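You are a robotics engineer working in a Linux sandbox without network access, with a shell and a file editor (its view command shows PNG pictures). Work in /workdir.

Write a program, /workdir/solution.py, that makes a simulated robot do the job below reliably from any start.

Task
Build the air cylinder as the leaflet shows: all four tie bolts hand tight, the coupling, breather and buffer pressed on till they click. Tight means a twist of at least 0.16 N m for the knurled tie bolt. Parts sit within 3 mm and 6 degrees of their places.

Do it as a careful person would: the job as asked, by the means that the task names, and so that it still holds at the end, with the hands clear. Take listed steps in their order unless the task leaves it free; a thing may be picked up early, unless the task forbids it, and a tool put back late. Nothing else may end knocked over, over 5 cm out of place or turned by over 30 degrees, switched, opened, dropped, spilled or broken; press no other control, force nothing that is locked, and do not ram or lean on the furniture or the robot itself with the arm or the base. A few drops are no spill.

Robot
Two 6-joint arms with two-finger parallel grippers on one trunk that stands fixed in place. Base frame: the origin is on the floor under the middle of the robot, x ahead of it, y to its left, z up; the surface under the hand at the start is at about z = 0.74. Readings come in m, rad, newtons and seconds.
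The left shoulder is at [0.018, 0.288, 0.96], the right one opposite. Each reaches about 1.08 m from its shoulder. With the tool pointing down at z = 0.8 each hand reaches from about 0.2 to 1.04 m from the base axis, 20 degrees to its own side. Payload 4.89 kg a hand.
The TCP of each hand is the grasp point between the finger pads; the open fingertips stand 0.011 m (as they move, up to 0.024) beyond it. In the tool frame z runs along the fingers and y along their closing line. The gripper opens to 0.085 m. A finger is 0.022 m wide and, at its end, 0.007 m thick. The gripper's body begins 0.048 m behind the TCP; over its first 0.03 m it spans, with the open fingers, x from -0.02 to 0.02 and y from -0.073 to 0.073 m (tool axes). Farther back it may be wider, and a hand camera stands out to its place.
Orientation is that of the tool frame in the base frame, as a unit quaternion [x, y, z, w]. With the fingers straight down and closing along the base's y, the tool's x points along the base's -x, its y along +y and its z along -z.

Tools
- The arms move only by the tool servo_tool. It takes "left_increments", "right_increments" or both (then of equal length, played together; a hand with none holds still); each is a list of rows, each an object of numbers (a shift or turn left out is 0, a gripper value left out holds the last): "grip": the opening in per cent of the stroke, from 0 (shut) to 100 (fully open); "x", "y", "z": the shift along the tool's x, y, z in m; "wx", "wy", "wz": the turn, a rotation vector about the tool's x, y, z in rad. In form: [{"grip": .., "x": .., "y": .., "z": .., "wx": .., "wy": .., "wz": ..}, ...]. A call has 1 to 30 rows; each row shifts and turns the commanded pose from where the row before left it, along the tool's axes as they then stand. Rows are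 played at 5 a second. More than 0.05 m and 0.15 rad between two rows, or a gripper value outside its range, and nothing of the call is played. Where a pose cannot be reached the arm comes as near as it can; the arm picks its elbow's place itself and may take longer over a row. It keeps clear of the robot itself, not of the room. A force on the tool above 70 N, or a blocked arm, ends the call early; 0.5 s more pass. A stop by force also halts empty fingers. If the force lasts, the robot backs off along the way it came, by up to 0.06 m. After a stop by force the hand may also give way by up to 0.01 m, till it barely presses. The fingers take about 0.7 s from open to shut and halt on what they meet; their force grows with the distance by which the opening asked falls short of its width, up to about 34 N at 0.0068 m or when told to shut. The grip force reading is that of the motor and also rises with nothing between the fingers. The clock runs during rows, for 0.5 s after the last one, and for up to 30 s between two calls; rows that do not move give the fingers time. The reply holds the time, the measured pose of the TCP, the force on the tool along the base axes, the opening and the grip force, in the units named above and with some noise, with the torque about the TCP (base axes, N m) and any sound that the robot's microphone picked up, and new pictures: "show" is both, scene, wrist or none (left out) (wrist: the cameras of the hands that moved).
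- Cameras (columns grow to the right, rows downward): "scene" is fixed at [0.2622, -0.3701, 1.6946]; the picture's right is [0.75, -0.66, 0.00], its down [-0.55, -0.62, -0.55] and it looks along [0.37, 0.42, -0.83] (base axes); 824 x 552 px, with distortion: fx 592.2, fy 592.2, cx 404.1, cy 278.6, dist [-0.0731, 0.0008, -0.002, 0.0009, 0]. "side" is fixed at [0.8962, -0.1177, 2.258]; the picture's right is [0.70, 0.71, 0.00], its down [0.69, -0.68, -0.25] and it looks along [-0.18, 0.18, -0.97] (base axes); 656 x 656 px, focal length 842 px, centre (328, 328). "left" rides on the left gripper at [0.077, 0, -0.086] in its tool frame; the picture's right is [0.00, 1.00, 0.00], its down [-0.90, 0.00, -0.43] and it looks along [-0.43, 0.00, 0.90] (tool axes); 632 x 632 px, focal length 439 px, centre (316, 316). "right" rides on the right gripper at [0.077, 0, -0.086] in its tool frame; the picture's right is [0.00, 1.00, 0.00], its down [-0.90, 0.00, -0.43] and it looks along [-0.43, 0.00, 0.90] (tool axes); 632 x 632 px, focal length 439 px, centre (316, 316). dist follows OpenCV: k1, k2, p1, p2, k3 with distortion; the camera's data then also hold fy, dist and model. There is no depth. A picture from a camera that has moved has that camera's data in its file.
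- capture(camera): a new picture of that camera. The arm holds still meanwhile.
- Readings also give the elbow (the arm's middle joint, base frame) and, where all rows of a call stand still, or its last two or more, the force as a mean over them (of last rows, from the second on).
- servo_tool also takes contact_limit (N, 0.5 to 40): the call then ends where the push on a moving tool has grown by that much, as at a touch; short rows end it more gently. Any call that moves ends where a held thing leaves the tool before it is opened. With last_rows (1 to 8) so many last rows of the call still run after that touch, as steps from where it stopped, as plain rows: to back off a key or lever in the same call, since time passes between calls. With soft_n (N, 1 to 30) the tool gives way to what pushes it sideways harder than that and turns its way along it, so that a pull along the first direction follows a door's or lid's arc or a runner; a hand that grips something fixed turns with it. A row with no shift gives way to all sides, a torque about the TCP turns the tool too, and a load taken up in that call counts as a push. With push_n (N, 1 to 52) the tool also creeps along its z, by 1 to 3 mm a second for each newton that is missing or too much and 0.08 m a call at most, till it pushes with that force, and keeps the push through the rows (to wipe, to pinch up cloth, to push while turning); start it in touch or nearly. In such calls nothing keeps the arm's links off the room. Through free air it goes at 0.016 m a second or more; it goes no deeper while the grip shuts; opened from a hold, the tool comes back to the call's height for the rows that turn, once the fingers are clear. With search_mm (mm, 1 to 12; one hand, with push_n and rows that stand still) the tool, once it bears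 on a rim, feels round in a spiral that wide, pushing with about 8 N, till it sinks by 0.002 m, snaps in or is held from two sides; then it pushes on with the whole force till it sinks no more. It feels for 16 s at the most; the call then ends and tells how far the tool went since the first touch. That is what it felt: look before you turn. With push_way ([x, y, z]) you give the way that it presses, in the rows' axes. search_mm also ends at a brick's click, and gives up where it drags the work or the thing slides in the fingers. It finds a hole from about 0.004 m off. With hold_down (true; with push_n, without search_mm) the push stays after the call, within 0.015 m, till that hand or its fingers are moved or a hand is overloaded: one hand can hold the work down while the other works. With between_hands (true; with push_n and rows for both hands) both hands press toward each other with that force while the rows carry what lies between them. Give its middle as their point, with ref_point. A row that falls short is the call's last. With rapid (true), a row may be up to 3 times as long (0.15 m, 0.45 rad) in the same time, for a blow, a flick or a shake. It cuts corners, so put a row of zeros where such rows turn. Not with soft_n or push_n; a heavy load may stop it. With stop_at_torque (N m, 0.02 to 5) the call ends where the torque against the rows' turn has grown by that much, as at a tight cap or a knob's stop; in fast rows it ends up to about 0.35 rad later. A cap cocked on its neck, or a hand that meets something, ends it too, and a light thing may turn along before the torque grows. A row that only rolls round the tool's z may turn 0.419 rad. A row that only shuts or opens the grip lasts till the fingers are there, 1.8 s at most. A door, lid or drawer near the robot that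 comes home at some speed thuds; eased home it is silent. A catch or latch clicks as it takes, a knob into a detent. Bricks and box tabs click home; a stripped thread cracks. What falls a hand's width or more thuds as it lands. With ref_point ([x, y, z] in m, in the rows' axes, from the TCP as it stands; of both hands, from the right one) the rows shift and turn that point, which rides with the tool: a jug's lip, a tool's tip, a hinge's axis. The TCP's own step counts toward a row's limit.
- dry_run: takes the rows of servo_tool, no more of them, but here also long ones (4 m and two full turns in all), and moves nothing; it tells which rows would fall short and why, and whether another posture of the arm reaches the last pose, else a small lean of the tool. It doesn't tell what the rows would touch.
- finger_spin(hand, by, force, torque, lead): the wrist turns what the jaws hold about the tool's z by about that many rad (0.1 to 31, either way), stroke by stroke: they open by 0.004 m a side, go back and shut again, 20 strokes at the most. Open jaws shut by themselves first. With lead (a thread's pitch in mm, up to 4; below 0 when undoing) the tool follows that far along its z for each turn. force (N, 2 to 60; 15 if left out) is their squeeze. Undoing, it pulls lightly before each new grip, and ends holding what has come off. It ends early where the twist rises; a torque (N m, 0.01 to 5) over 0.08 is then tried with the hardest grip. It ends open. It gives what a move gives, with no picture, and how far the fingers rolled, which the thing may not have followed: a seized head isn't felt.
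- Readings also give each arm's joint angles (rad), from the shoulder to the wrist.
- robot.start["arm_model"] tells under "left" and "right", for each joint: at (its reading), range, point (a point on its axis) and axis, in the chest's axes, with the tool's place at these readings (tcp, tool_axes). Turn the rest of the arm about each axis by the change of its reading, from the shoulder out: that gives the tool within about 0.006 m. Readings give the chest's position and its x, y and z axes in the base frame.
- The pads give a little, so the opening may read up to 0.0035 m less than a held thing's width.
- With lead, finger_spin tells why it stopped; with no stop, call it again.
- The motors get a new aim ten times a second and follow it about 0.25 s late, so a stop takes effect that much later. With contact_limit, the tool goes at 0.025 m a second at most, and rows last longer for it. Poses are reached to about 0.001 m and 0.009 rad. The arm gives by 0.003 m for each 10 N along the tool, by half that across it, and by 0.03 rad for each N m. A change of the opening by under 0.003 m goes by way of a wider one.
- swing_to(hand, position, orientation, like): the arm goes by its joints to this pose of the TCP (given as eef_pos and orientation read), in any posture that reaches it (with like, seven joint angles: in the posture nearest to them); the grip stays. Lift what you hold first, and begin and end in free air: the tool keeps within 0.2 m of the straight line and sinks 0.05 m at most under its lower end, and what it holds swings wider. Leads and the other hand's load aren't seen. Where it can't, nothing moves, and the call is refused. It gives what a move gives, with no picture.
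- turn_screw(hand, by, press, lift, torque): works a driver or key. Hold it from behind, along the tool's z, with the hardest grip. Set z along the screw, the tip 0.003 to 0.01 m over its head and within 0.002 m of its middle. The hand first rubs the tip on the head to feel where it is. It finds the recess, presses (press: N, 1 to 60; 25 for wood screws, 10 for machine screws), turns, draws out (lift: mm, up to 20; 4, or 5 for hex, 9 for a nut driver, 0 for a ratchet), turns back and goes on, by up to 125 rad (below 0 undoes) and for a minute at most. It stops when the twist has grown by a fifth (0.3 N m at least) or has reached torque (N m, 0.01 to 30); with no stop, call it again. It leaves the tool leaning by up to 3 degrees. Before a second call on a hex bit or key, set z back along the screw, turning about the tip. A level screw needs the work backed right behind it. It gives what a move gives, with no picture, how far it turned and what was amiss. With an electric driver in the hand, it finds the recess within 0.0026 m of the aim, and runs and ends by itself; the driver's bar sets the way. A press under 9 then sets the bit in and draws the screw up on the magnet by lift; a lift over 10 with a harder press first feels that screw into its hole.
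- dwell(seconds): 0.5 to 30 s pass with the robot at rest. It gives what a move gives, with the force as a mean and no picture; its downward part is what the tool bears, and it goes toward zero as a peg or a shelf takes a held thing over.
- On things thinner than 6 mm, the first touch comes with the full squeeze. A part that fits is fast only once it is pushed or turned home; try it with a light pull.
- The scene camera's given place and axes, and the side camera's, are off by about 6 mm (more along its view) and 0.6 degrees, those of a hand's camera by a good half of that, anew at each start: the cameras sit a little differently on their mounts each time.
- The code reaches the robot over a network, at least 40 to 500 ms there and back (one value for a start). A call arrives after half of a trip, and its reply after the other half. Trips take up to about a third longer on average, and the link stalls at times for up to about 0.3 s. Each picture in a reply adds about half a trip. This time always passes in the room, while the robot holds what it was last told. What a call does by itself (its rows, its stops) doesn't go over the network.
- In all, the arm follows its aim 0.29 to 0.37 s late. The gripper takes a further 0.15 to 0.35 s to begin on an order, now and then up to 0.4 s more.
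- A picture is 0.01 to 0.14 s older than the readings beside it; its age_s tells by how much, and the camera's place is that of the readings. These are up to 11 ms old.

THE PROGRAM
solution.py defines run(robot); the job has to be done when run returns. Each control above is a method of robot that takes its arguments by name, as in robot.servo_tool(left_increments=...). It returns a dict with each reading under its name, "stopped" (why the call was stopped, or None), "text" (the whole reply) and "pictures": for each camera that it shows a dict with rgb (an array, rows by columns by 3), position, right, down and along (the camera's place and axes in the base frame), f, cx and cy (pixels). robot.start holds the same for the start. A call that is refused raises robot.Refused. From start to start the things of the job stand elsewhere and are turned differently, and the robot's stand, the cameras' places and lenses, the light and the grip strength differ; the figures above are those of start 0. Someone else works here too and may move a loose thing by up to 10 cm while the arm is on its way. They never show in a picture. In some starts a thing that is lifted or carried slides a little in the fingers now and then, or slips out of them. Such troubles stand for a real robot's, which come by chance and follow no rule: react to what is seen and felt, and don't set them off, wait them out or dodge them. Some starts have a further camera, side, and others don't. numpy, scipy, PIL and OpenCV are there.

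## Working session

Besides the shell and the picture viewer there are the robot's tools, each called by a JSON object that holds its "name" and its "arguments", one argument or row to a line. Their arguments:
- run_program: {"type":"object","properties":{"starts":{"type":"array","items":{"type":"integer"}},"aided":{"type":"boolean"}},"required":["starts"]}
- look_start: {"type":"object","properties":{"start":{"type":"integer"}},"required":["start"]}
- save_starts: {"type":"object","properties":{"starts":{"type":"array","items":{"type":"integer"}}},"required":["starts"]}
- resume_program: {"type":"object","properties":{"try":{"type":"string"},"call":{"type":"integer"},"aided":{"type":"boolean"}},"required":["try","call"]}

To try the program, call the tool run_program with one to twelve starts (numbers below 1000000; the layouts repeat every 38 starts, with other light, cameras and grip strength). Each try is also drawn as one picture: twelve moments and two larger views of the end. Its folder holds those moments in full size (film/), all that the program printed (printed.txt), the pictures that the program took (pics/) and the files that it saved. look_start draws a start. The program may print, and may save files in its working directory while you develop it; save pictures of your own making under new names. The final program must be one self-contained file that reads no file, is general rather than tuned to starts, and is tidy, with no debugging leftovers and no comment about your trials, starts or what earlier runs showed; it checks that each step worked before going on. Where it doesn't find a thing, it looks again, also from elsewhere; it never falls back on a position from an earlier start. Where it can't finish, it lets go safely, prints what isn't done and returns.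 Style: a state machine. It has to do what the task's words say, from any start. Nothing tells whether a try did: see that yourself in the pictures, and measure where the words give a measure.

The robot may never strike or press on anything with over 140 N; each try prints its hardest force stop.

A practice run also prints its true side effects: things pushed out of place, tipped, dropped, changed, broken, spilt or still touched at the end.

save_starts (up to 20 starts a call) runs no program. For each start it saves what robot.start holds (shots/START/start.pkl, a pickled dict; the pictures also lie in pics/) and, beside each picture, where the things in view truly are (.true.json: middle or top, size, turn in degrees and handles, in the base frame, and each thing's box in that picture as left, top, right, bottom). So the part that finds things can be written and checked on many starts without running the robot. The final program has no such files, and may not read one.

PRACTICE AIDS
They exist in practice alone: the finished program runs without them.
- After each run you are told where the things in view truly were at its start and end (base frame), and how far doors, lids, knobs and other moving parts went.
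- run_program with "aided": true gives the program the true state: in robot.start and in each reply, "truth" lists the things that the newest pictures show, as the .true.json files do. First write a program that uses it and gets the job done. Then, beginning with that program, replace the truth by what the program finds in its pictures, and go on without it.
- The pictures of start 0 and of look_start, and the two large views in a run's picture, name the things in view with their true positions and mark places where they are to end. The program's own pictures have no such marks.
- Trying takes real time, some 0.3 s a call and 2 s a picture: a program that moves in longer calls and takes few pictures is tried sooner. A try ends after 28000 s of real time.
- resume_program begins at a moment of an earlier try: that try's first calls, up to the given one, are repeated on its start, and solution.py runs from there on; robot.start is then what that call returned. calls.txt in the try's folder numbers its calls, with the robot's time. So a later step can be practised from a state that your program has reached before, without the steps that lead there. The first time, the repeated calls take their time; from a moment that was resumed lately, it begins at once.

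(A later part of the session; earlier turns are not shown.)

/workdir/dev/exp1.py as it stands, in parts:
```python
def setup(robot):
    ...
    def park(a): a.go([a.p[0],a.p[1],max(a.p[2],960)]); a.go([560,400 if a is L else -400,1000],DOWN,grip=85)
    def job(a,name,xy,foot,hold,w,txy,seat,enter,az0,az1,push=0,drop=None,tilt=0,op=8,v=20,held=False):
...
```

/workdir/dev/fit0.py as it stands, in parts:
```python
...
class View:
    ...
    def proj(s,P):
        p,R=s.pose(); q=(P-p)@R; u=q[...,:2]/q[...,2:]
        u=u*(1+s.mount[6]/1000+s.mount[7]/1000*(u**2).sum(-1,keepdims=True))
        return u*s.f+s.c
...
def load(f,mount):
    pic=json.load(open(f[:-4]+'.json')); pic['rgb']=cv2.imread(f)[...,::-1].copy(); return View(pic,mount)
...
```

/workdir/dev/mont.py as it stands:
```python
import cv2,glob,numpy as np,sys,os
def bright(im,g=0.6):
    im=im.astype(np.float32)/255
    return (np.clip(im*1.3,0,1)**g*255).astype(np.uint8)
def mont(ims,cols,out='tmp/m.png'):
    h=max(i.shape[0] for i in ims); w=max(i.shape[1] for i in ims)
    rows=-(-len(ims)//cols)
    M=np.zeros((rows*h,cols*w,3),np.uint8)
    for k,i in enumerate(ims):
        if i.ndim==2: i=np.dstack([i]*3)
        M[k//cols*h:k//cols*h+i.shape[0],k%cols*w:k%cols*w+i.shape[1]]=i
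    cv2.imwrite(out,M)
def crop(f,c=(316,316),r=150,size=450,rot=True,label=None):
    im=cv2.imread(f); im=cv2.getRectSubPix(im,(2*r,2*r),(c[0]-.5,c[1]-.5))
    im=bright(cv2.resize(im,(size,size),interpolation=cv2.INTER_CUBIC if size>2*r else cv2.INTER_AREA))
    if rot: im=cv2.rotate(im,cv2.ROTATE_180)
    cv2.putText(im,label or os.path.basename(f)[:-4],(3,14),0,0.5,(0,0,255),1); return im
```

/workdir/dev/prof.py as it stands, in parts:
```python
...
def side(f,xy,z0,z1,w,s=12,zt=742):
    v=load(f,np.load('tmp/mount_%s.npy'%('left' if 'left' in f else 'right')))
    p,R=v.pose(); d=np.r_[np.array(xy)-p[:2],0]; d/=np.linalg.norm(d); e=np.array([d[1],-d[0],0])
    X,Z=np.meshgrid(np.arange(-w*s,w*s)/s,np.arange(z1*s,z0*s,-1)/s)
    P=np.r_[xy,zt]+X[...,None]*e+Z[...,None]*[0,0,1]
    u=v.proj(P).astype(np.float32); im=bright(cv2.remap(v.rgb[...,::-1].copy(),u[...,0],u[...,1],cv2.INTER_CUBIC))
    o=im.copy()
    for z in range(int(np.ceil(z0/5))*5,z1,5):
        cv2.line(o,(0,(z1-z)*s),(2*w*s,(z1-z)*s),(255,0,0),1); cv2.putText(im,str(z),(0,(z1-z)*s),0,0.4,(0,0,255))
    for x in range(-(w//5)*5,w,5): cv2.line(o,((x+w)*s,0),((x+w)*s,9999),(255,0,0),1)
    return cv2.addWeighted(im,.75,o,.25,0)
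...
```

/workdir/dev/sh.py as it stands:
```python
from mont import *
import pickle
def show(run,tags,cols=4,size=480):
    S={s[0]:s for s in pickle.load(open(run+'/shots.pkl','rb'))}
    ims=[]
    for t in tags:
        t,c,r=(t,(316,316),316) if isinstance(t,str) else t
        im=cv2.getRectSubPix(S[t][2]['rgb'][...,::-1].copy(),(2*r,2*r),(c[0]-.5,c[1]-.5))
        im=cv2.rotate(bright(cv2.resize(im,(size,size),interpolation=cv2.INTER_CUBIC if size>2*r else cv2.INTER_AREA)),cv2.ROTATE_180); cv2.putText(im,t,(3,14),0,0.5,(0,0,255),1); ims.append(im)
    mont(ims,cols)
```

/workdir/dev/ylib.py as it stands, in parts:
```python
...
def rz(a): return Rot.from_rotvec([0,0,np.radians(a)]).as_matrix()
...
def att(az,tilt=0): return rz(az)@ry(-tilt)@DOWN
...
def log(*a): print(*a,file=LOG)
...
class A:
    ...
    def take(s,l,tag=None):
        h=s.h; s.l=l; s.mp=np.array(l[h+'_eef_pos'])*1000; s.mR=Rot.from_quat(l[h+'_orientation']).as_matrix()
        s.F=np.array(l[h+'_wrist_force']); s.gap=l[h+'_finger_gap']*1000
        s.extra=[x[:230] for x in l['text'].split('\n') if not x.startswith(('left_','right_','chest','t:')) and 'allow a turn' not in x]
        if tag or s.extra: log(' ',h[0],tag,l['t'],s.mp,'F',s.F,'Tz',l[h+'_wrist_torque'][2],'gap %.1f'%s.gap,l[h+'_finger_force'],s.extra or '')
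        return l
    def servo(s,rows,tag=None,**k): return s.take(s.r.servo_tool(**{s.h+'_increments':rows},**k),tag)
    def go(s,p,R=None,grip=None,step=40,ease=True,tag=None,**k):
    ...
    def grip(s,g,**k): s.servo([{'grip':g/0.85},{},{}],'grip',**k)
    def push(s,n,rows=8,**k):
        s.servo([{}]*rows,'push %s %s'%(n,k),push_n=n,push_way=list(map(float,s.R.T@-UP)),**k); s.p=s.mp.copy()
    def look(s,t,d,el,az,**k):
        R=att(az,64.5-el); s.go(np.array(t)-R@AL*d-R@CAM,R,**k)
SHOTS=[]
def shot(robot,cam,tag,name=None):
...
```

View /workdir/tmp/m.png

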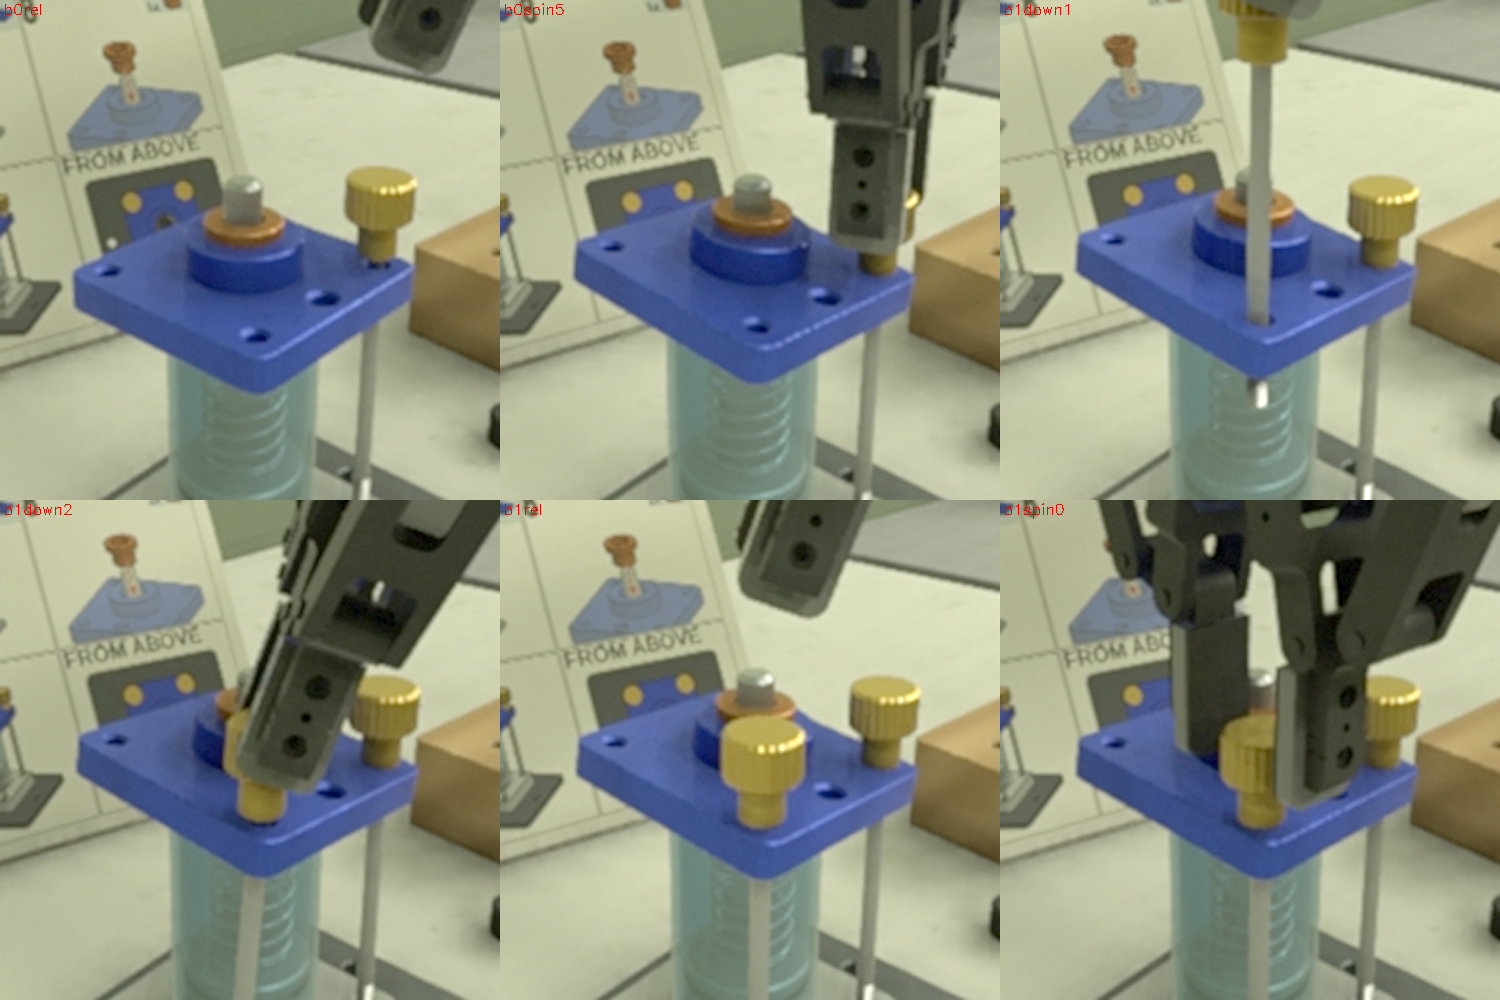

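```bash
cd /workdir; rm tmp/m.png; cat dev/ylib.py dev/exp1.py > solution.py; cat >> solution.py <<'E'
def run(robot):
    setup(robot)
    a=R; t=20; C[1]=49.5
    off=np.array([0,0,118])-att(0,t)[:,2]*24; o2=rz(40)@off
    def tr(cam,tag,H):
        shot(robot,cam,tag)
        log('    ',tag,[(x['name'][-4:],x['centre'],x['yaw'],x['tilt']) for x in SHOTS[-1][3] if ('bolt' in x['name'] and np.linalg.norm(np.array(x['centre'][:2])*1000-H)<15) or x['name'][-4:] in ('head','base')])
    HS=[(None,(-31,-31)),((813,-211),(-31,31)),((807,-263),(31,31)),((802,-311),(31,-31))]
    for i,(src,H) in enumerate(HS):
        H=C+H
        if not src: continue
        park(L); a.go(a.p+[0,0,60])
        a.go([*src,850]+off,att(0,t),grip=40);a.go([*src,746]+off,step=20); a.grip(0); a.go([*src,810]+off,step=10)
        a.go([*src,900]+off); a.go([*H,900]+o2,att(40,t)); a.go([*H,872]+o2)
        if a.gap<2: return
        L.look([*C,890],300,22,-50); shot(robot,'right',f'b{i}hover');tr('left',f'b{i}obs',H)
        for k in range(4):
            a.go([*a.p[:2],760+o2[2]],step=4,contact_limit=3,tag='down')
            if a.mp[2]-o2[2]<764.5 or k==3: break
            a.push(4,search_mm=3)
            if a.mp[2]-o2[2]<770: break
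        a.grip(34); a.go(a.p+[0,0,50]); tr('left',f'b{i}rel',H)
    park(R); R.look([*C,870],330,18,50); a=L
    a.go([750,100,980],att(-20),grip=34)
    for by in (3.7*6.28,0,8,8):
        if not by: continue
        for i in (0,2,1,3):
            H=C+HS[i][1]
            a.go([*H,935],att(-20)); a.go([*H,(882 if by>10 else 879)+24],step=10)
            a.take(robot.finger_spin(hand='left',by=by,lead=1.0,torque=0.22),'spin'); tr('right',f'b{i}spin',H)
            a.p,a.R=a.mp.copy(),a.mR.copy(); a.go(a.p+[0,0,30])
E
```

```text
(no output)
```

{"name": "resume_program", "arguments": {
  "try": "011_start0",
  "call": 206,
  "aided": true
}}

```text
start 0: the program ran to its end; ended at 1198 s after 120 calls; force stops 0; side effects: none; picture: runs/012_start0/film.png
truly, at the start (base frame, m): cushion ring middle [0.692, -0.249, 0.766], turned -84.0 degrees; cylinder barrel middle [0.652, 0.037, 0.782], turned -165.0 degrees; piston middle [0.641, 0.288, 0.798], turned -4.0 degrees; stop tube middle [0.671, 0.462, 0.751], turned 80.0 degrees; return spring middle [0.675, 0.383, 0.767], turned 155.0 degrees; cylinder head middle [0.817, 0.457, 0.755], turned -24.0 degrees; rod bush middle [0.894, -0.043, 0.748], turned 3.0 degrees; knurled tie bolt middle [0.816, -0.161, 0.81], turned -96.0 degrees; knurled tie bolt middle [0.813, -0.211, 0.81], turned -96.0 degrees; knurled tie bolt middle [0.807, -0.263, 0.81], turned -96.0 degrees; knurled tie bolt middle [0.802, -0.311, 0.81], turned -96.0 degrees; inlet coupling middle [0.671, -0.051, 0.758], turned 125.0 degrees; breather middle [0.65, -0.378, 0.755], turned 5.0 degrees; rod buffer middle [0.766, -0.088, 0.748], turned -147.0 degrees; fittings board middle [0.689, -0.224, 0.754], turned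 -84.0 degrees; bolt stand middle [0.809, -0.237, 0.765], turned -96.0 degrees
truly, at the end (base frame, m): cylinder barrel middle [0.807, 0.049, 0.808], turned -172.0 degrees; piston middle [0.806, 0.049, 0.835], turned -48.0 degrees; cylinder head middle [0.806, 0.049, 0.86], turned -91.0 degrees; rod bush middle [0.806, 0.049, 0.871], turned 26.0 degrees; knurled tie bolt middle [0.776, 0.019, 0.825], turned -124.0 degrees; knurled tie bolt middle [0.776, 0.079, 0.825], turned -76.0 degrees; knurled tie bolt middle [0.836, 0.078, 0.825], turned -51.0 degrees; knurled tie bolt middle [0.836, 0.018, 0.825], turned -74.0 degrees; inlet coupling middle [0.752, 0.049, 0.773], turned 159.0 degrees; breather middle [0.65, -0.378, 0.755], turned 5.0 degrees; rod buffer middle [0.766, -0.088, 0.748], turned -147.0 degrees; cylinder base middle [0.801, 0.049, 0.758], turned -91.0 degrees; fittings board middle [0.689, -0.224, 0.754], turned -84.0 degrees; leaflet middle [1.083, 0.042, 0.873], turned -107.0 degrees; bolt stand middle [0.809, -0.237, 0.765], turned -96.0 degrees
```

```bash
cd /workdir; ./lg | sed "s/; the commanded pose is now the measured one//; s/the right tool went since the first touch//"
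```

```text
runs/012_start0
  l None 453.4 [699.2 174.1 991.3] F [ 0.1 -0.3  0.1] Tz -0.03 gap 85.2 0.1 ['taken']
  r None 453.4 [768.4  14.2 956. ] F [-0.3  0.2  0.3] Tz 0.03 gap 33.6 0.1 ['taken']
  r grip 470.3 [ 804.7 -210.8  886.7] F [-0.1 -0.4  0.6] Tz 0.0 gap 22.2 34.4 
     b1obs [('head', [0.805, 0.049, 0.86], -90.0, 0), ('bolt', [0.774, 0.081, 0.936], -56.0, 1), ('base', [0.8, 0.05, 0.758], -90.0, 0)]
  r down 493.7 [768.2  73.9 905.6] F [ 2.  -2.8 -0.3] Tz -0.03 gap 21.8 33.8 ["stopped in row 29 (right hand): CONTACT"]
  r push 4 {'search_mm': 3} 498.0 [767.8  73.8 905.5] F [0.9 0.5 0.1] Tz -0.02 gap 21.8 33.5 [': [-0.0004, -0.0001, -0.0001]', 'stopped in row 8 (right hand): it sank and bears again, or is held from two sides']
  r grip 499.9 [767.8  73.8 905.5] F [0.4 1.  0.7] Tz 0.0 gap 34.9 0.0 
     b1rel [('head', [0.805, 0.05, 0.86], -90.0, 0), ('bolt', [0.775, 0.08, 0.829], -57.0, 0), ('base', [0.8, 0.05, 0.758], -90.0, 0)]
  r grip 519.2 [ 800.  -262.6  886.5] F [-0.2 -0.3 -0.4] Tz 0.05 gap 21.8 33.7 
     b2obs [('head', [0.805, 0.05, 0.86], -90.0, 0), ('bolt', [0.835, 0.08, 0.938], -56.0, 0), ('base', [0.8, 0.05, 0.758], -90.0, 0)]
  r down 543.2 [829.4  74.8 905.3] F [-2.3 -0.8 -0.4] Tz 0.0 gap 21.7 33.9 ["stopped in row 29 (right hand): CONTACT"]
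  r push 4 {'search_mm': 3} 546.6 [829.4  74.9 905.3] F [ 0.4  0.9 -0.2] Tz 0.05 gap 21.7 33.2 [': [0.0, 0.0, 0.0]', 'stopped in row 8 (right hand): it sank and bears again, or is held from two sides']
  r grip 548.4 [829.4  74.9 905.3] F [ 0.5 -0.2  0.4] Tz 0.0 gap 34.6 0.1 
     b2rel [('head', [0.805, 0.05, 0.86], -90.0, 0), ('bolt', [0.835, 0.08, 0.829], -58.0, 0), ('base', [0.8, 0.05, 0.758], -90.0, 0)]
  r grip 568.4 [ 794.5 -309.6  883.5] F [-0.2 -0.4 -0.3] Tz -0.05 gap 22.0 34.0 
     b3obs [('head', [0.805, 0.05, 0.86], -90.0, 0), ('bolt', [0.838, 0.019, 0.94], -56.0, 1), ('base', [0.8, 0.05, 0.758], -90.0, 0)]
  r down 587.3 [830.6  12.7 999.9] F [0.5 0.6 2.5] Tz -0.02 gap 22.0 34.2 ["stopped in row 6 (right hand): CONTACT"]
  r push 4 {'search_mm': 3} 602.0 [827.1  13.2 939.8] F [-0.3  0.  -0.9] Tz -0.02 gap 21.5 34.1 [': [-0.0037, 0.0004, -0.0598]']
  r down 604.4 [826.2  12.1 916.4] F [ 1.   0.7 -1.5] Tz -0.04 gap 21.5 33.8 ["stopped in row 8 (right hand): CONTACT"]
  r push 4 {'search_mm': 3} 613.6 [828.4  12.3 902.5] F [ 1.4  2.1 -0.1] Tz -0.01 gap 21.5 33.7 [': [0.0021, 0.0, -0.0021]', 'stopped in row 8 (right hand): it sank and bears again, or is held from two sides']
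  r grip 615.5 [828.5  12.3 902.6] F [-0.6 -0.1  0.4] Tz 0.0 gap 34.6 0.1 
     b3rel [('head', [0.806, 0.049, 0.86], -90.0, 0), ('bolt', [0.836, 0.018, 0.829], -59.0, 0), ('base', [0.801, 0.049, 0.758], -91.0, 0)]
  l spin 702.1 [775.6  19.  903.7] F [-1.  -0.6 -0.4] Tz 0.02 gap 32.8 0.0 ['fingers rolled: 18.326', 'strokes: 7']
     b0spin [('head', [0.806, 0.049, 0.86], -90.0, 0), ('bolt', [0.776, 0.019, 0.826], -26.0, 0), ('base', [0.801, 0.049, 0.758], -91.0, 0)]
  l spin 778.9 [836.8  78.4 903.2] F [ 0.1 -0.4  0.4] Tz 0.0 gap 32.8 0.2 ['fingers rolled: 18.326', 'strokes: 7']
     b2spin [('head', [0.806, 0.049, 0.86], -90.0, 0), ('bolt', [0.836, 0.078, 0.826], -26.0, 0), ('base', [0.801, 0.049, 0.758], -91.0, 0)]
  l spin 853.5 [776.4  79.2 904.7] F [ 0.1 -0.8 -0.4] Tz 0.03 gap 32.8 0.0 ['fingers rolled: 18.326', 'strokes: 7']
     b1spin [('head', [0.806, 0.049, 0.86], -90.0, 0), ('bolt', [0.776, 0.079, 0.826], -27.0, 0), ('base', [0.801, 0.049, 0.758], -91.0, 0)]
  l spin 928.6 [835.7  18.4 903.4] F [0.  0.  0.3] Tz 0.02 gap 32.8 0.0 ['fingers rolled: 18.326', 'strokes: 7']
     b3spin [('head', [0.806, 0.049, 0.86], -90.0, 0), ('bolt', [0.836, 0.018, 0.826], -28.0, 0), ('base', [0.801, 0.049, 0.758], -91.0, 0)]
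  l spin 970.2 [775.6  18.7 902.1] F [ 0.9  0.1 -0.5] Tz 0.0 gap 32.2 0.0 ['fingers rolled: 7.994', 'strokes: 4']
     b0spin [('head', [0.806, 0.048, 0.86], -90.0, 1), ('bolt', [0.776, 0.019, 0.825], -124.0, 0), ('base', [0.801, 0.049, 0.758], -91.0, 0)]
  l spin 1019.4 [836.3  78.4 902.2] F [-0.2  1.   0.3] Tz -0.01 gap 33.2 0.1 ['fingers rolled: 4.835', 'strokes: 5', 'stopped: the twist at the wrist rose to the torque asked for']
     b2spin [('head', [0.806, 0.049, 0.86], -91.0, 0), ('bolt', [0.836, 0.078, 0.825], 9.0, 0), ('base', [0.801, 0.049, 0.758], -91.0, 0)]
  l spin 1064.5 [776.8  78.9 902.2] F [-0.9  0.1  0.2] Tz -0.01 gap 33.2 0.1 ['fingers rolled: 6.632', 'strokes: 5', 'stopped: the twist at the wrist rose to the torque asked for']
     b1spin [('head', [0.806, 0.049, 0.86], -91.0, 0), ('bolt', [0.776, 0.079, 0.825], -75.0, 0), ('base', [0.801, 0.049, 0.758], -91.0, 0)]
  l spin 1109.6 [835.7  18.3 901.8] F [-0.8  0.2 -0.2] Tz -0.04 gap 33.2 0.0 ['fingers rolled: 6.632', 'strokes: 5', 'stopped: the twist at the wrist rose to the torque asked for']
     b3spin [('head', [0.806, 0.049, 0.86], -91.0, 0), ('bolt', [0.836, 0.018, 0.825], -61.0, 0), ('base', [0.801, 0.049, 0.758], -91.0, 0)]
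  l spin 1130.1 [773.6  20.  903.2] F [0.  0.5 0. ] Tz 0.01 gap 33.2 0.0 ['fingers rolled: 0.017', 'strokes: 2', 'stopped: the twist at the wrist rose to the torque asked for']
     b0spin [('head', [0.806, 0.049, 0.86], -91.0, 0), ('bolt', [0.776, 0.019, 0.825], -124.0, 0), ('base', [0.801, 0.049, 0.758], -91.0, 0)]
  l spin 1153.5 [836.5  78.4 903.1] F [0.2 0.  0.1] Tz -0.01 gap 33.2 0.1 ['fingers rolled: 0.698', 'strokes: 2', 'stopped: the twist at the wrist rose to the torque asked for']
     b2spin [('head', [0.806, 0.049, 0.86], -91.0, 0), ('bolt', [0.836, 0.078, 0.825], -51.0, 0), ('base', [0.801, 0.049, 0.758], -91.0, 0)]
  l spin 1173.7 [773.1  80.3 903.1] F [-0.7 -0.1  0. ] Tz -0.01 gap 33.2 0.1 ['fingers rolled: 0.017', 'strokes: 2', 'stopped: the twist at the wrist rose to the torque asked for']
     b1spin [('head', [0.806, 0.049, 0.86], -91.0, 0), ('bolt', [0.776, 0.079, 0.825], -76.0, 0), ('base', [0.801, 0.049, 0.758], -91.0, 0)]
  l spin 1194.6 [836.1  18.2 902.8] F [-0.4 -0.9 -0.2] Tz -0.01 gap 33.2 0.0 ['fingers rolled: 0.157', 'strokes: 2', 'stopped: the twist at the wrist rose to the torque asked for']
     b3spin [('head', [0.806, 0.049, 0.86], -91.0, 0), ('bolt', [0.836, 0.018, 0.825], -74.0, 0), ('base', [0.801, 0.049, 0.758], -91.0, 0)]
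326 1197.4 s servo_tool
```

```bash
cd /workdir; cat dev/ylib.py dev/exp1.py > solution.py; cat >> solution.py <<'E'
import time
def run(robot):
    setup(robot); t0=time.time()
    a=R; t=20; C[1]=49.5
    off=np.array([0,0,118])-att(0,t)[:,2]*24; o2=rz(40)@off
    def tr(cam,tag,H):
        shot(robot,cam,tag)
        log('    ',tag,round(time.time()-t0),[(x['name'][-4:],x['centre'],x['yaw'],x['tilt']) for x in SHOTS[-1][3] if ('bolt' in x['name'] and np.linalg.norm(np.array(x['centre'][:2])*1000-H)<15) or x['name'][-4:] in ('head','base')])
    src=(813,-211); H=C+[-30,30]
    a.go(a.p+[0,0,60])
    a.go([*src,850]+off,att(0,t),grip=40);a.go([*src,746]+off,step=20); a.grip(0); a.go([*src,810]+off,step=10)
    a.go([*src,900]+off); a.go([*H,900]+o2,att(40,t)); a.go([*H,872]+o2)
    a.go([*a.p[:2],760+o2[2]],step=4,contact_limit=3,tag='down'); a.push(4,search_mm=3)
    a.grip(34); a.go(a.p+[0,0,50]); tr('left','rel',H)
    H=C+[-30,-30]
    a.go([*H,950],att(100)); a.go([*H,950],att(180)); a.go([*H,882+24],step=10,tag='spinpos'); log(a.l['right_joint angles'])
    for k,(w,n) in enumerate([(0.4,14),(0.4,14),(0.28,20)]):
        a.servo([{'grip':19/0.85},{}],'grip')
        if k==0:
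            for j in range(2): a.servo([{'wz':w}]*7,'turn',stop_at_torque=0.12)
        else: a.servo([{'wz':w}]*n,'turn',stop_at_torque=0.12)
        a.servo([{'grip':31/0.85},{}]+[{'wz':-0.4}]*14+[{'z':0.0009}],'back'); tr('left','stroke',H); log(a.l['right_joint angles'])
    a.p,a.R=a.mp.copy(),a.mR.copy(); a.go(a.p+[0,0,50]); a.go(a.p,att(60))
    job(R,'breather',(650,-378),740,18,15,C+[-30,0],854,893,0,20,drop=858.5,op=5)
    a.go([775,49.5,925],att(20),grip=0); a.grip(0); a.go([775,49.5,900],step=2,contact_limit=3,tag='touch')
    for n in (6,10,14,18,24):
        a.push(n)
        if 'heard' in a.l['text']: break
    a.go(a.p+[0,0,50]); shot(robot,'right','br','breather')
    job(R,'buffer',(766,-88),740,6,22,C,883,893,0,90,push=1)
    log(time.time()-t0)
E
```

```text
(no output)
```

{"name": "resume_program", "arguments": {
  "try": "011_start0",
  "call": 206,
  "aided": true
}}

```text
start 0: the program ran to its end; ended at 684 s after 88 calls; force stops 0; side effects: none; picture: runs/013_start0/film.png
truly, at the start (base frame, m): cushion ring middle [0.692, -0.249, 0.766], turned -84.0 degrees; cylinder barrel middle [0.652, 0.037, 0.782], turned -165.0 degrees; piston middle [0.641, 0.288, 0.798], turned -4.0 degrees; stop tube middle [0.671, 0.462, 0.751], turned 80.0 degrees; return spring middle [0.675, 0.383, 0.767], turned 155.0 degrees; cylinder head middle [0.817, 0.457, 0.755], turned -24.0 degrees; rod bush middle [0.894, -0.043, 0.748], turned 3.0 degrees; knurled tie bolt middle [0.816, -0.161, 0.81], turned -96.0 degrees; knurled tie bolt middle [0.813, -0.211, 0.81], turned -96.0 degrees; knurled tie bolt middle [0.807, -0.263, 0.81], turned -96.0 degrees; knurled tie bolt middle [0.802, -0.311, 0.81], turned -96.0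 degrees; inlet coupling middle [0.671, -0.051, 0.758], turned 125.0 degrees; breather middle [0.65, -0.378, 0.755], turned 5.0 degrees; rod buffer middle [0.766, -0.088, 0.748], turned -147.0 degrees; fittings board middle [0.689, -0.224, 0.754], turned -84.0 degrees; bolt stand middle [0.809, -0.237, 0.765], turned -96.0 degrees
truly, at the end (base frame, m): cylinder barrel middle [0.805, 0.05, 0.808], turned -173.0 degrees; piston middle [0.805, 0.05, 0.835], turned -47.0 degrees; cylinder head middle [0.805, 0.05, 0.86], turned -90.0 degrees; rod bush middle [0.805, 0.05, 0.871], turned 24.0 degrees; knurled tie bolt middle [0.775, 0.02, 0.826], turned 83.0 degrees; knurled tie bolt middle [0.775, 0.08, 0.829], turned -54.0 degrees; knurled tie bolt middle [0.807, -0.263, 0.81], turned -96.0 degrees; knurled tie bolt middle [0.802, -0.311, 0.81], turned -96.0 degrees; inlet coupling middle [0.751, 0.05, 0.773], turned 160.0 degrees; breather middle [0.694, 0.041, 0.748], turned 72.0 degrees; rod buffer middle [0.805, 0.05, 0.892], turned -57.0 degrees; cylinder base middle [0.8, 0.05, 0.758], turned -90.0 degrees; leaflet middle [1.083, 0.042, 0.873], turned -107.0 degrees; bolt stand middle [0.809, -0.237, 0.765], turned -96.0 degrees; fittings board middle [0.689, -0.224, 0.754], turned -84.0 degrees
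```

```bash
cd /workdir; ./lg | sed "s/; the commanded pose is now the measured one//; s/the right tool went since the first touch//"; python3 -c "
import sys; sys.path.insert(0,'dev')
from sh import *
d=sorted(glob.glob('runs/*'))[-1]
show(d,[('breather_doneobs',(316,350),110),('buffer_touch',(316,350),110),('buffer_done',(316,310),150)],3,500)"
```

```text
runs/013_start0
  l None 453.4 [699.2 174.1 991.3] F [ 0.1 -0.3  0.1] Tz -0.03 gap 85.2 0.1 ['taken']
  r None 453.4 [768.4  14.2 956. ] F [-0.3  0.2  0.3] Tz 0.03 gap 33.6 0.1 ['taken']
  r grip 465.2 [ 805.5 -210.6  886.6] F [-0.9 -0.4  0.2] Tz 0.0 gap 21.9 33.3 
  r down 483.9 [769.1  74.6 905.2] F [-0.6 -0.1  0.3] Tz -0.02 gap 21.4 33.3 ["stopped in row 29 (right hand): CONTACT"]
  r push 4 {'search_mm': 3} 487.9 [769.1  74.5 905.2] F [-0.1 -0.1  0.9] Tz 0.01 gap 21.4 33.1 [': [0.0, -0.0001, 0.0]', 'stopped in row 8 (right hand): it sank and bears again, or is held from two sides']
  r grip 489.8 [769.1  74.5 905.2] F [ 1.  -0.2 -0.8] Tz -0.02 gap 33.6 0.1 
     rel 34 [('head', [0.805, 0.05, 0.86], -90.0, 0), ('bolt', [0.775, 0.08, 0.829], -56.0, 0), ('base', [0.8, 0.05, 0.758], -90.0, 0)]
  r spinpos 503.6 [774.8  19.  906.3] F [-0.3  0.2  0. ] Tz -0.03 gap 33.6 0.1 
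[0.389, 0.932, 0.0, 0.806, 1.74, 1.566, -2.751]
  r grip 505.2 [774.9  19.6 905.3] F [-0.1 -0.1 -0.1] Tz 0.03 gap 21.7 8.4 
  r turn 507.5 [775.2  19.6 904.9] F [-0.8 -1.   0.6] Tz 0.01 gap 21.7 8.8 
  r turn 509.8 [774.9  19.6 905. ] F [ 2.7 -1.4  0. ] Tz 0.0 gap 21.7 8.6 
  r back 514.4 [774.4  20.4 904.4] F [-0.4  0.8  0.2] Tz 0.02 gap 31.2 0.0 
     stroke 50 [('head', [0.805, 0.05, 0.86], -90.0, 0), ('bolt', [0.775, 0.02, 0.828], -17.0, 0), ('base', [0.8, 0.05, 0.758], -90.0, 0)]
[0.391, 0.934, 0.0, 0.806, 1.742, 1.564, -2.751]
  r grip 516.4 [774.2  19.5 904.4] F [0.1 0.3 0.2] Tz 0.01 gap 22.1 9.5 
  r turn 520.9 [775.1  19.6 903.4] F [-1.1  0.2 -2. ] Tz -0.02 gap 21.7 9.0 
  r back 526.4 [774.6  19.9 903.5] F [-0.4 -1.1 -0.5] Tz -0.01 gap 31.4 0.1 
     stroke 62 [('head', [0.805, 0.05, 0.86], -90.0, 0), ('bolt', [0.775, 0.02, 0.827], 26.0, 0), ('base', [0.8, 0.05, 0.758], -90.0, 0)]
[0.391, 0.932, 0.0, 0.812, 1.747, 1.569, -2.745]
  r grip 528.4 [774.6  19.7 903.7] F [ 0.1  0.2 -0.3] Tz -0.03 gap 21.9 9.7 
  r turn 534.1 [775.2  19.6 902.9] F [ 0.1  0.  -2.7] Tz -0.01 gap 21.5 9.5 
  r back 539.6 [774.9  19.5 902.3] F [ 1.   0.4 -0.2] Tz 0.02 gap 31.1 0.0 
     stroke 85 [('head', [0.805, 0.05, 0.86], -90.0, 0), ('bolt', [0.775, 0.02, 0.826], 70.0, 0), ('base', [0.8, 0.05, 0.758], -90.0, 0)]
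[0.389, 0.935, 0.0, 0.812, 1.747, 1.562, -2.749]
== breather
   truth breather_over breather [0.65, -0.378, 0.755] [0.74, 0.771] yaw 5.0 tilt 0
  r at 563.5 [ 651.1 -377.5  782.7] F [-0.3  0.3  0.4] Tz -0.01 gap 37.2 0.1 
  r grip 565.5 [ 651.1 -377.4  782.8] F [ 0.1  1.  -0.1] Tz -0.05 gap 14.9 34.2 
   truth breather_lift breather [0.65, -0.378, 0.795] [0.779, 0.81] yaw 5.0 tilt 1
  r hover 581.2 [774.9  49.8 941. ] F [ 0.   0.1 -0.6] Tz 0.0 gap 14.9 33.4 
   truth breather_hover breather [0.775, 0.05, 0.914] [0.898, 0.929] yaw 25.0 tilt 1
  r down; seat tcp 896.2 589.2 [775.8  49.3 909.6] F [-0.8 -1.   0.8] Tz 0.01 gap 14.9 33.4 ["stopped in row 13 (right hand): CONTACT"]
   truth breather_stuck breather [0.776, 0.049, 0.883] [0.867, 0.898] yaw 25.0 tilt 1
  r push 8 {'search_mm': 3} 602.7 [765.6  48.1 905.6] F [0.2 1.7 1.3] Tz 0.02 gap 14.9 34.5 [': [-0.0098, -0.0004, -0.0028]', 'stopped in row 8 (right hand): it sank and bears again, or is held from two sides']
  r down2 604.1 [765.5  48.1 905.6] F [0.9 0.  0.6] Tz -0.01 gap 14.9 33.6 ["stopped in row 2 (right hand): CONTACT"]
  r grip 605.9 [765.3  48.6 905.8] F [-0.4  2.5  0.6] Tz -0.03 gap 19.4 0.0 ['heard: thud']
   truth breather_done breather [0.694, 0.041, 0.748] [0.739, 0.756] yaw 72.0 tilt 92
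  r grip 615.3 [774.6  49.3 925.2] F [-0.1 -0.1  0.1] Tz 0.0 gap 0.1 27.3 
  r touch 618.8 [775.3  50.4 900. ] F [ 0.8 -0.7 -0.6] Tz -0.01 gap 0.1 27.3 
  r push 6 {} 621.2 [775.6  49.8 898.9] F [-1.1 -0.1  5.3] Tz -0.03 gap 0.1 27.0 
  r push 10 {} 623.7 [775.6  49.8 898.8] F [-2.8 -1.6 10.4] Tz -0.03 gap 0.1 27.7 
  r push 14 {} 626.1 [775.6  49.8 898.8] F [-3.3 -1.9 13.3] Tz -0.04 gap 0.1 26.6 
  r push 18 {} 628.6 [775.6  49.9 898.7] F [-4.9 -2.2 19. ] Tz -0.04 gap 0.1 26.9 
  r push 24 {} 631.0 [775.6  49.9 898.6] F [-6.5 -2.4 23.4] Tz -0.02 gap 0.1 27.8 
   truth br breather [0.694, 0.041, 0.748] [0.739, 0.756] yaw 72.0 tilt 92
== buffer
   truth buffer_over rod buffer [0.766, -0.088, 0.748] [0.74, 0.756] yaw -147.0 tilt 0
  r at 649.2 [766.8 -87.4 768.3] F [ 0.  -0.7 -0.1] Tz 0.02 gap 43.9 0.1 
  r grip 651.2 [766.8 -87.3 768.3] F [-0.4  0.3 -0.1] Tz 0.0 gap 22.3 33.4 
   truth buffer_lift rod buffer [0.765, -0.088, 0.789] [0.781, 0.797] yaw -147.0 tilt 0
  r hover 667.0 [805.1  49.3 927.4] F [ 1.4  0.6 -0.3] Tz -0.01 gap 22.3 33.9 
   truth buffer_hover rod buffer [0.805, 0.049, 0.908] [0.9, 0.916] yaw -57.0 tilt 1
  r down; seat tcp 913.0 673.8 [804.9  49.6 912.5] F [0.4 0.2 2.4] Tz -0.03 gap 22.3 33.7 
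   truth buffer_touch rod buffer [0.805, 0.05, 0.893] [0.885, 0.901] yaw -57.0 tilt 1
  r push 6 {} 676.6 [805.1  50.  911.7] F [0.  0.2 5.1] Tz 0.0 gap 22.3 33.7 ['heard: snap']
  r grip 678.9 [805.1  50.  911.7] F [ 0.1 -0.2 -1. ] Tz -0.01 gap 30.0 0.0 
   truth buffer_done rod buffer [0.805, 0.05, 0.892] [0.884, 0.9] yaw -57.0 tilt 0
241.9985020160675
294 683.6 s servo_tool
```

View /workdir/tmp/m.png

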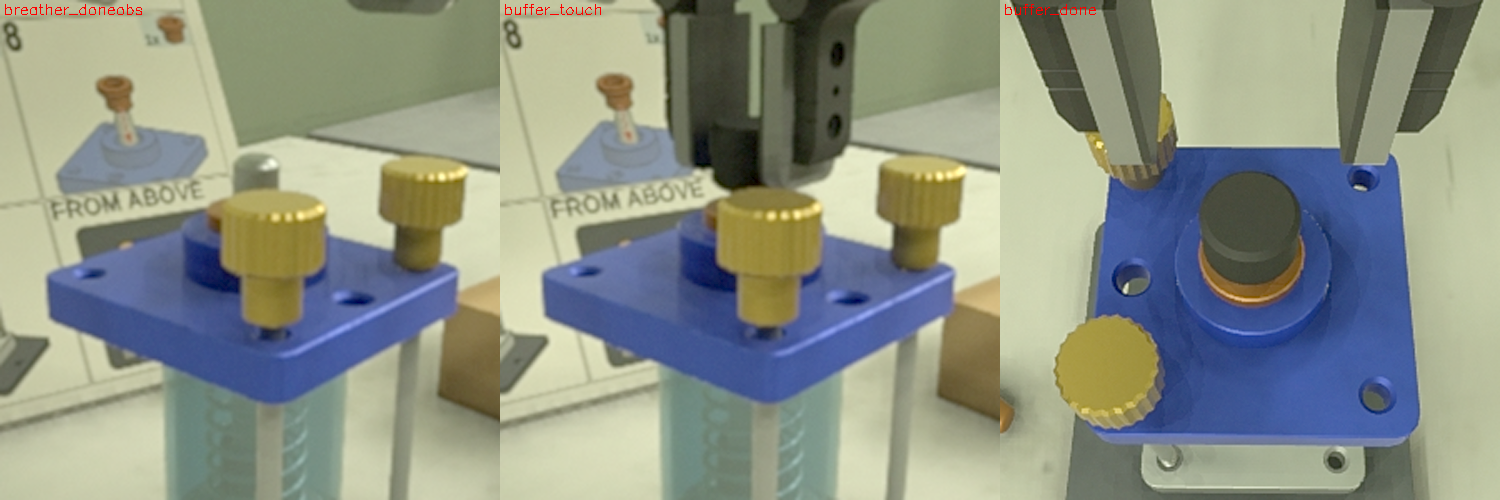

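```bash
cd /workdir; cat > dev/hand.py <<'E'
from fit0 import *
a=np.arcsin(0.4308); C=np.array([[0,1,0],[-np.cos(a),0,-np.sin(a)],[-np.sin(a),0,np.cos(a)]]).T
def rect(run,own,obs,ax,s=4,w=130,z0=-170,z1=40,dp=0):
    S={s[0]:s for s in pickle.load(open(run+'/shots.pkl','rb'))}
    o=View(S[own][2],np.zeros(8)); Rt=o.R0@C.T; p=o.p0-Rt@[77,0,-86]+dp
    v=View(S[obs][2],np.load('tmp/mount_%s.npy'%S[obs][1]))
    X,Z=np.meshgrid(np.arange(-w*s,w*s)/s,np.arange(z0*s,z1*s)/s)
    u=v.proj(p+X[...,None]*Rt[:,ax]+Z[...,None]*Rt[:,2]).astype(np.float32)
    im=bright(cv2.remap(v.rgb[...,::-1].copy(),u[...,0],u[...,1],cv2.INTER_CUBIC)); q=im.copy()
    for z in range(z0+10,z1,20): cv2.line(q,(0,(z-z0)*s),(9999,(z-z0)*s),(255,0,0)); cv2.putText(im,str(z),(0,(z-z0)*s),0,0.4,(0,0,255))
    for x in range(-w+10,w,20): cv2.line(q,((x+w)*s,0),((x+w)*s,9999),(255,0,0)); cv2.putText(im,str(x),((x+w)*s,(z1-z0)*s-3),0,0.4,(0,0,255))
    return cv2.addWeighted(im,.75,q,.25,0)
mont([rect('runs/007_start0','ring_hover','ring_obs',0,3),rect('runs/013_start0','buffer_hover','buffer_touch',1,3,dp=np.array([0,0,-15]))],2)
E
python3 dev/hand.py
```

```text
(no output)
```

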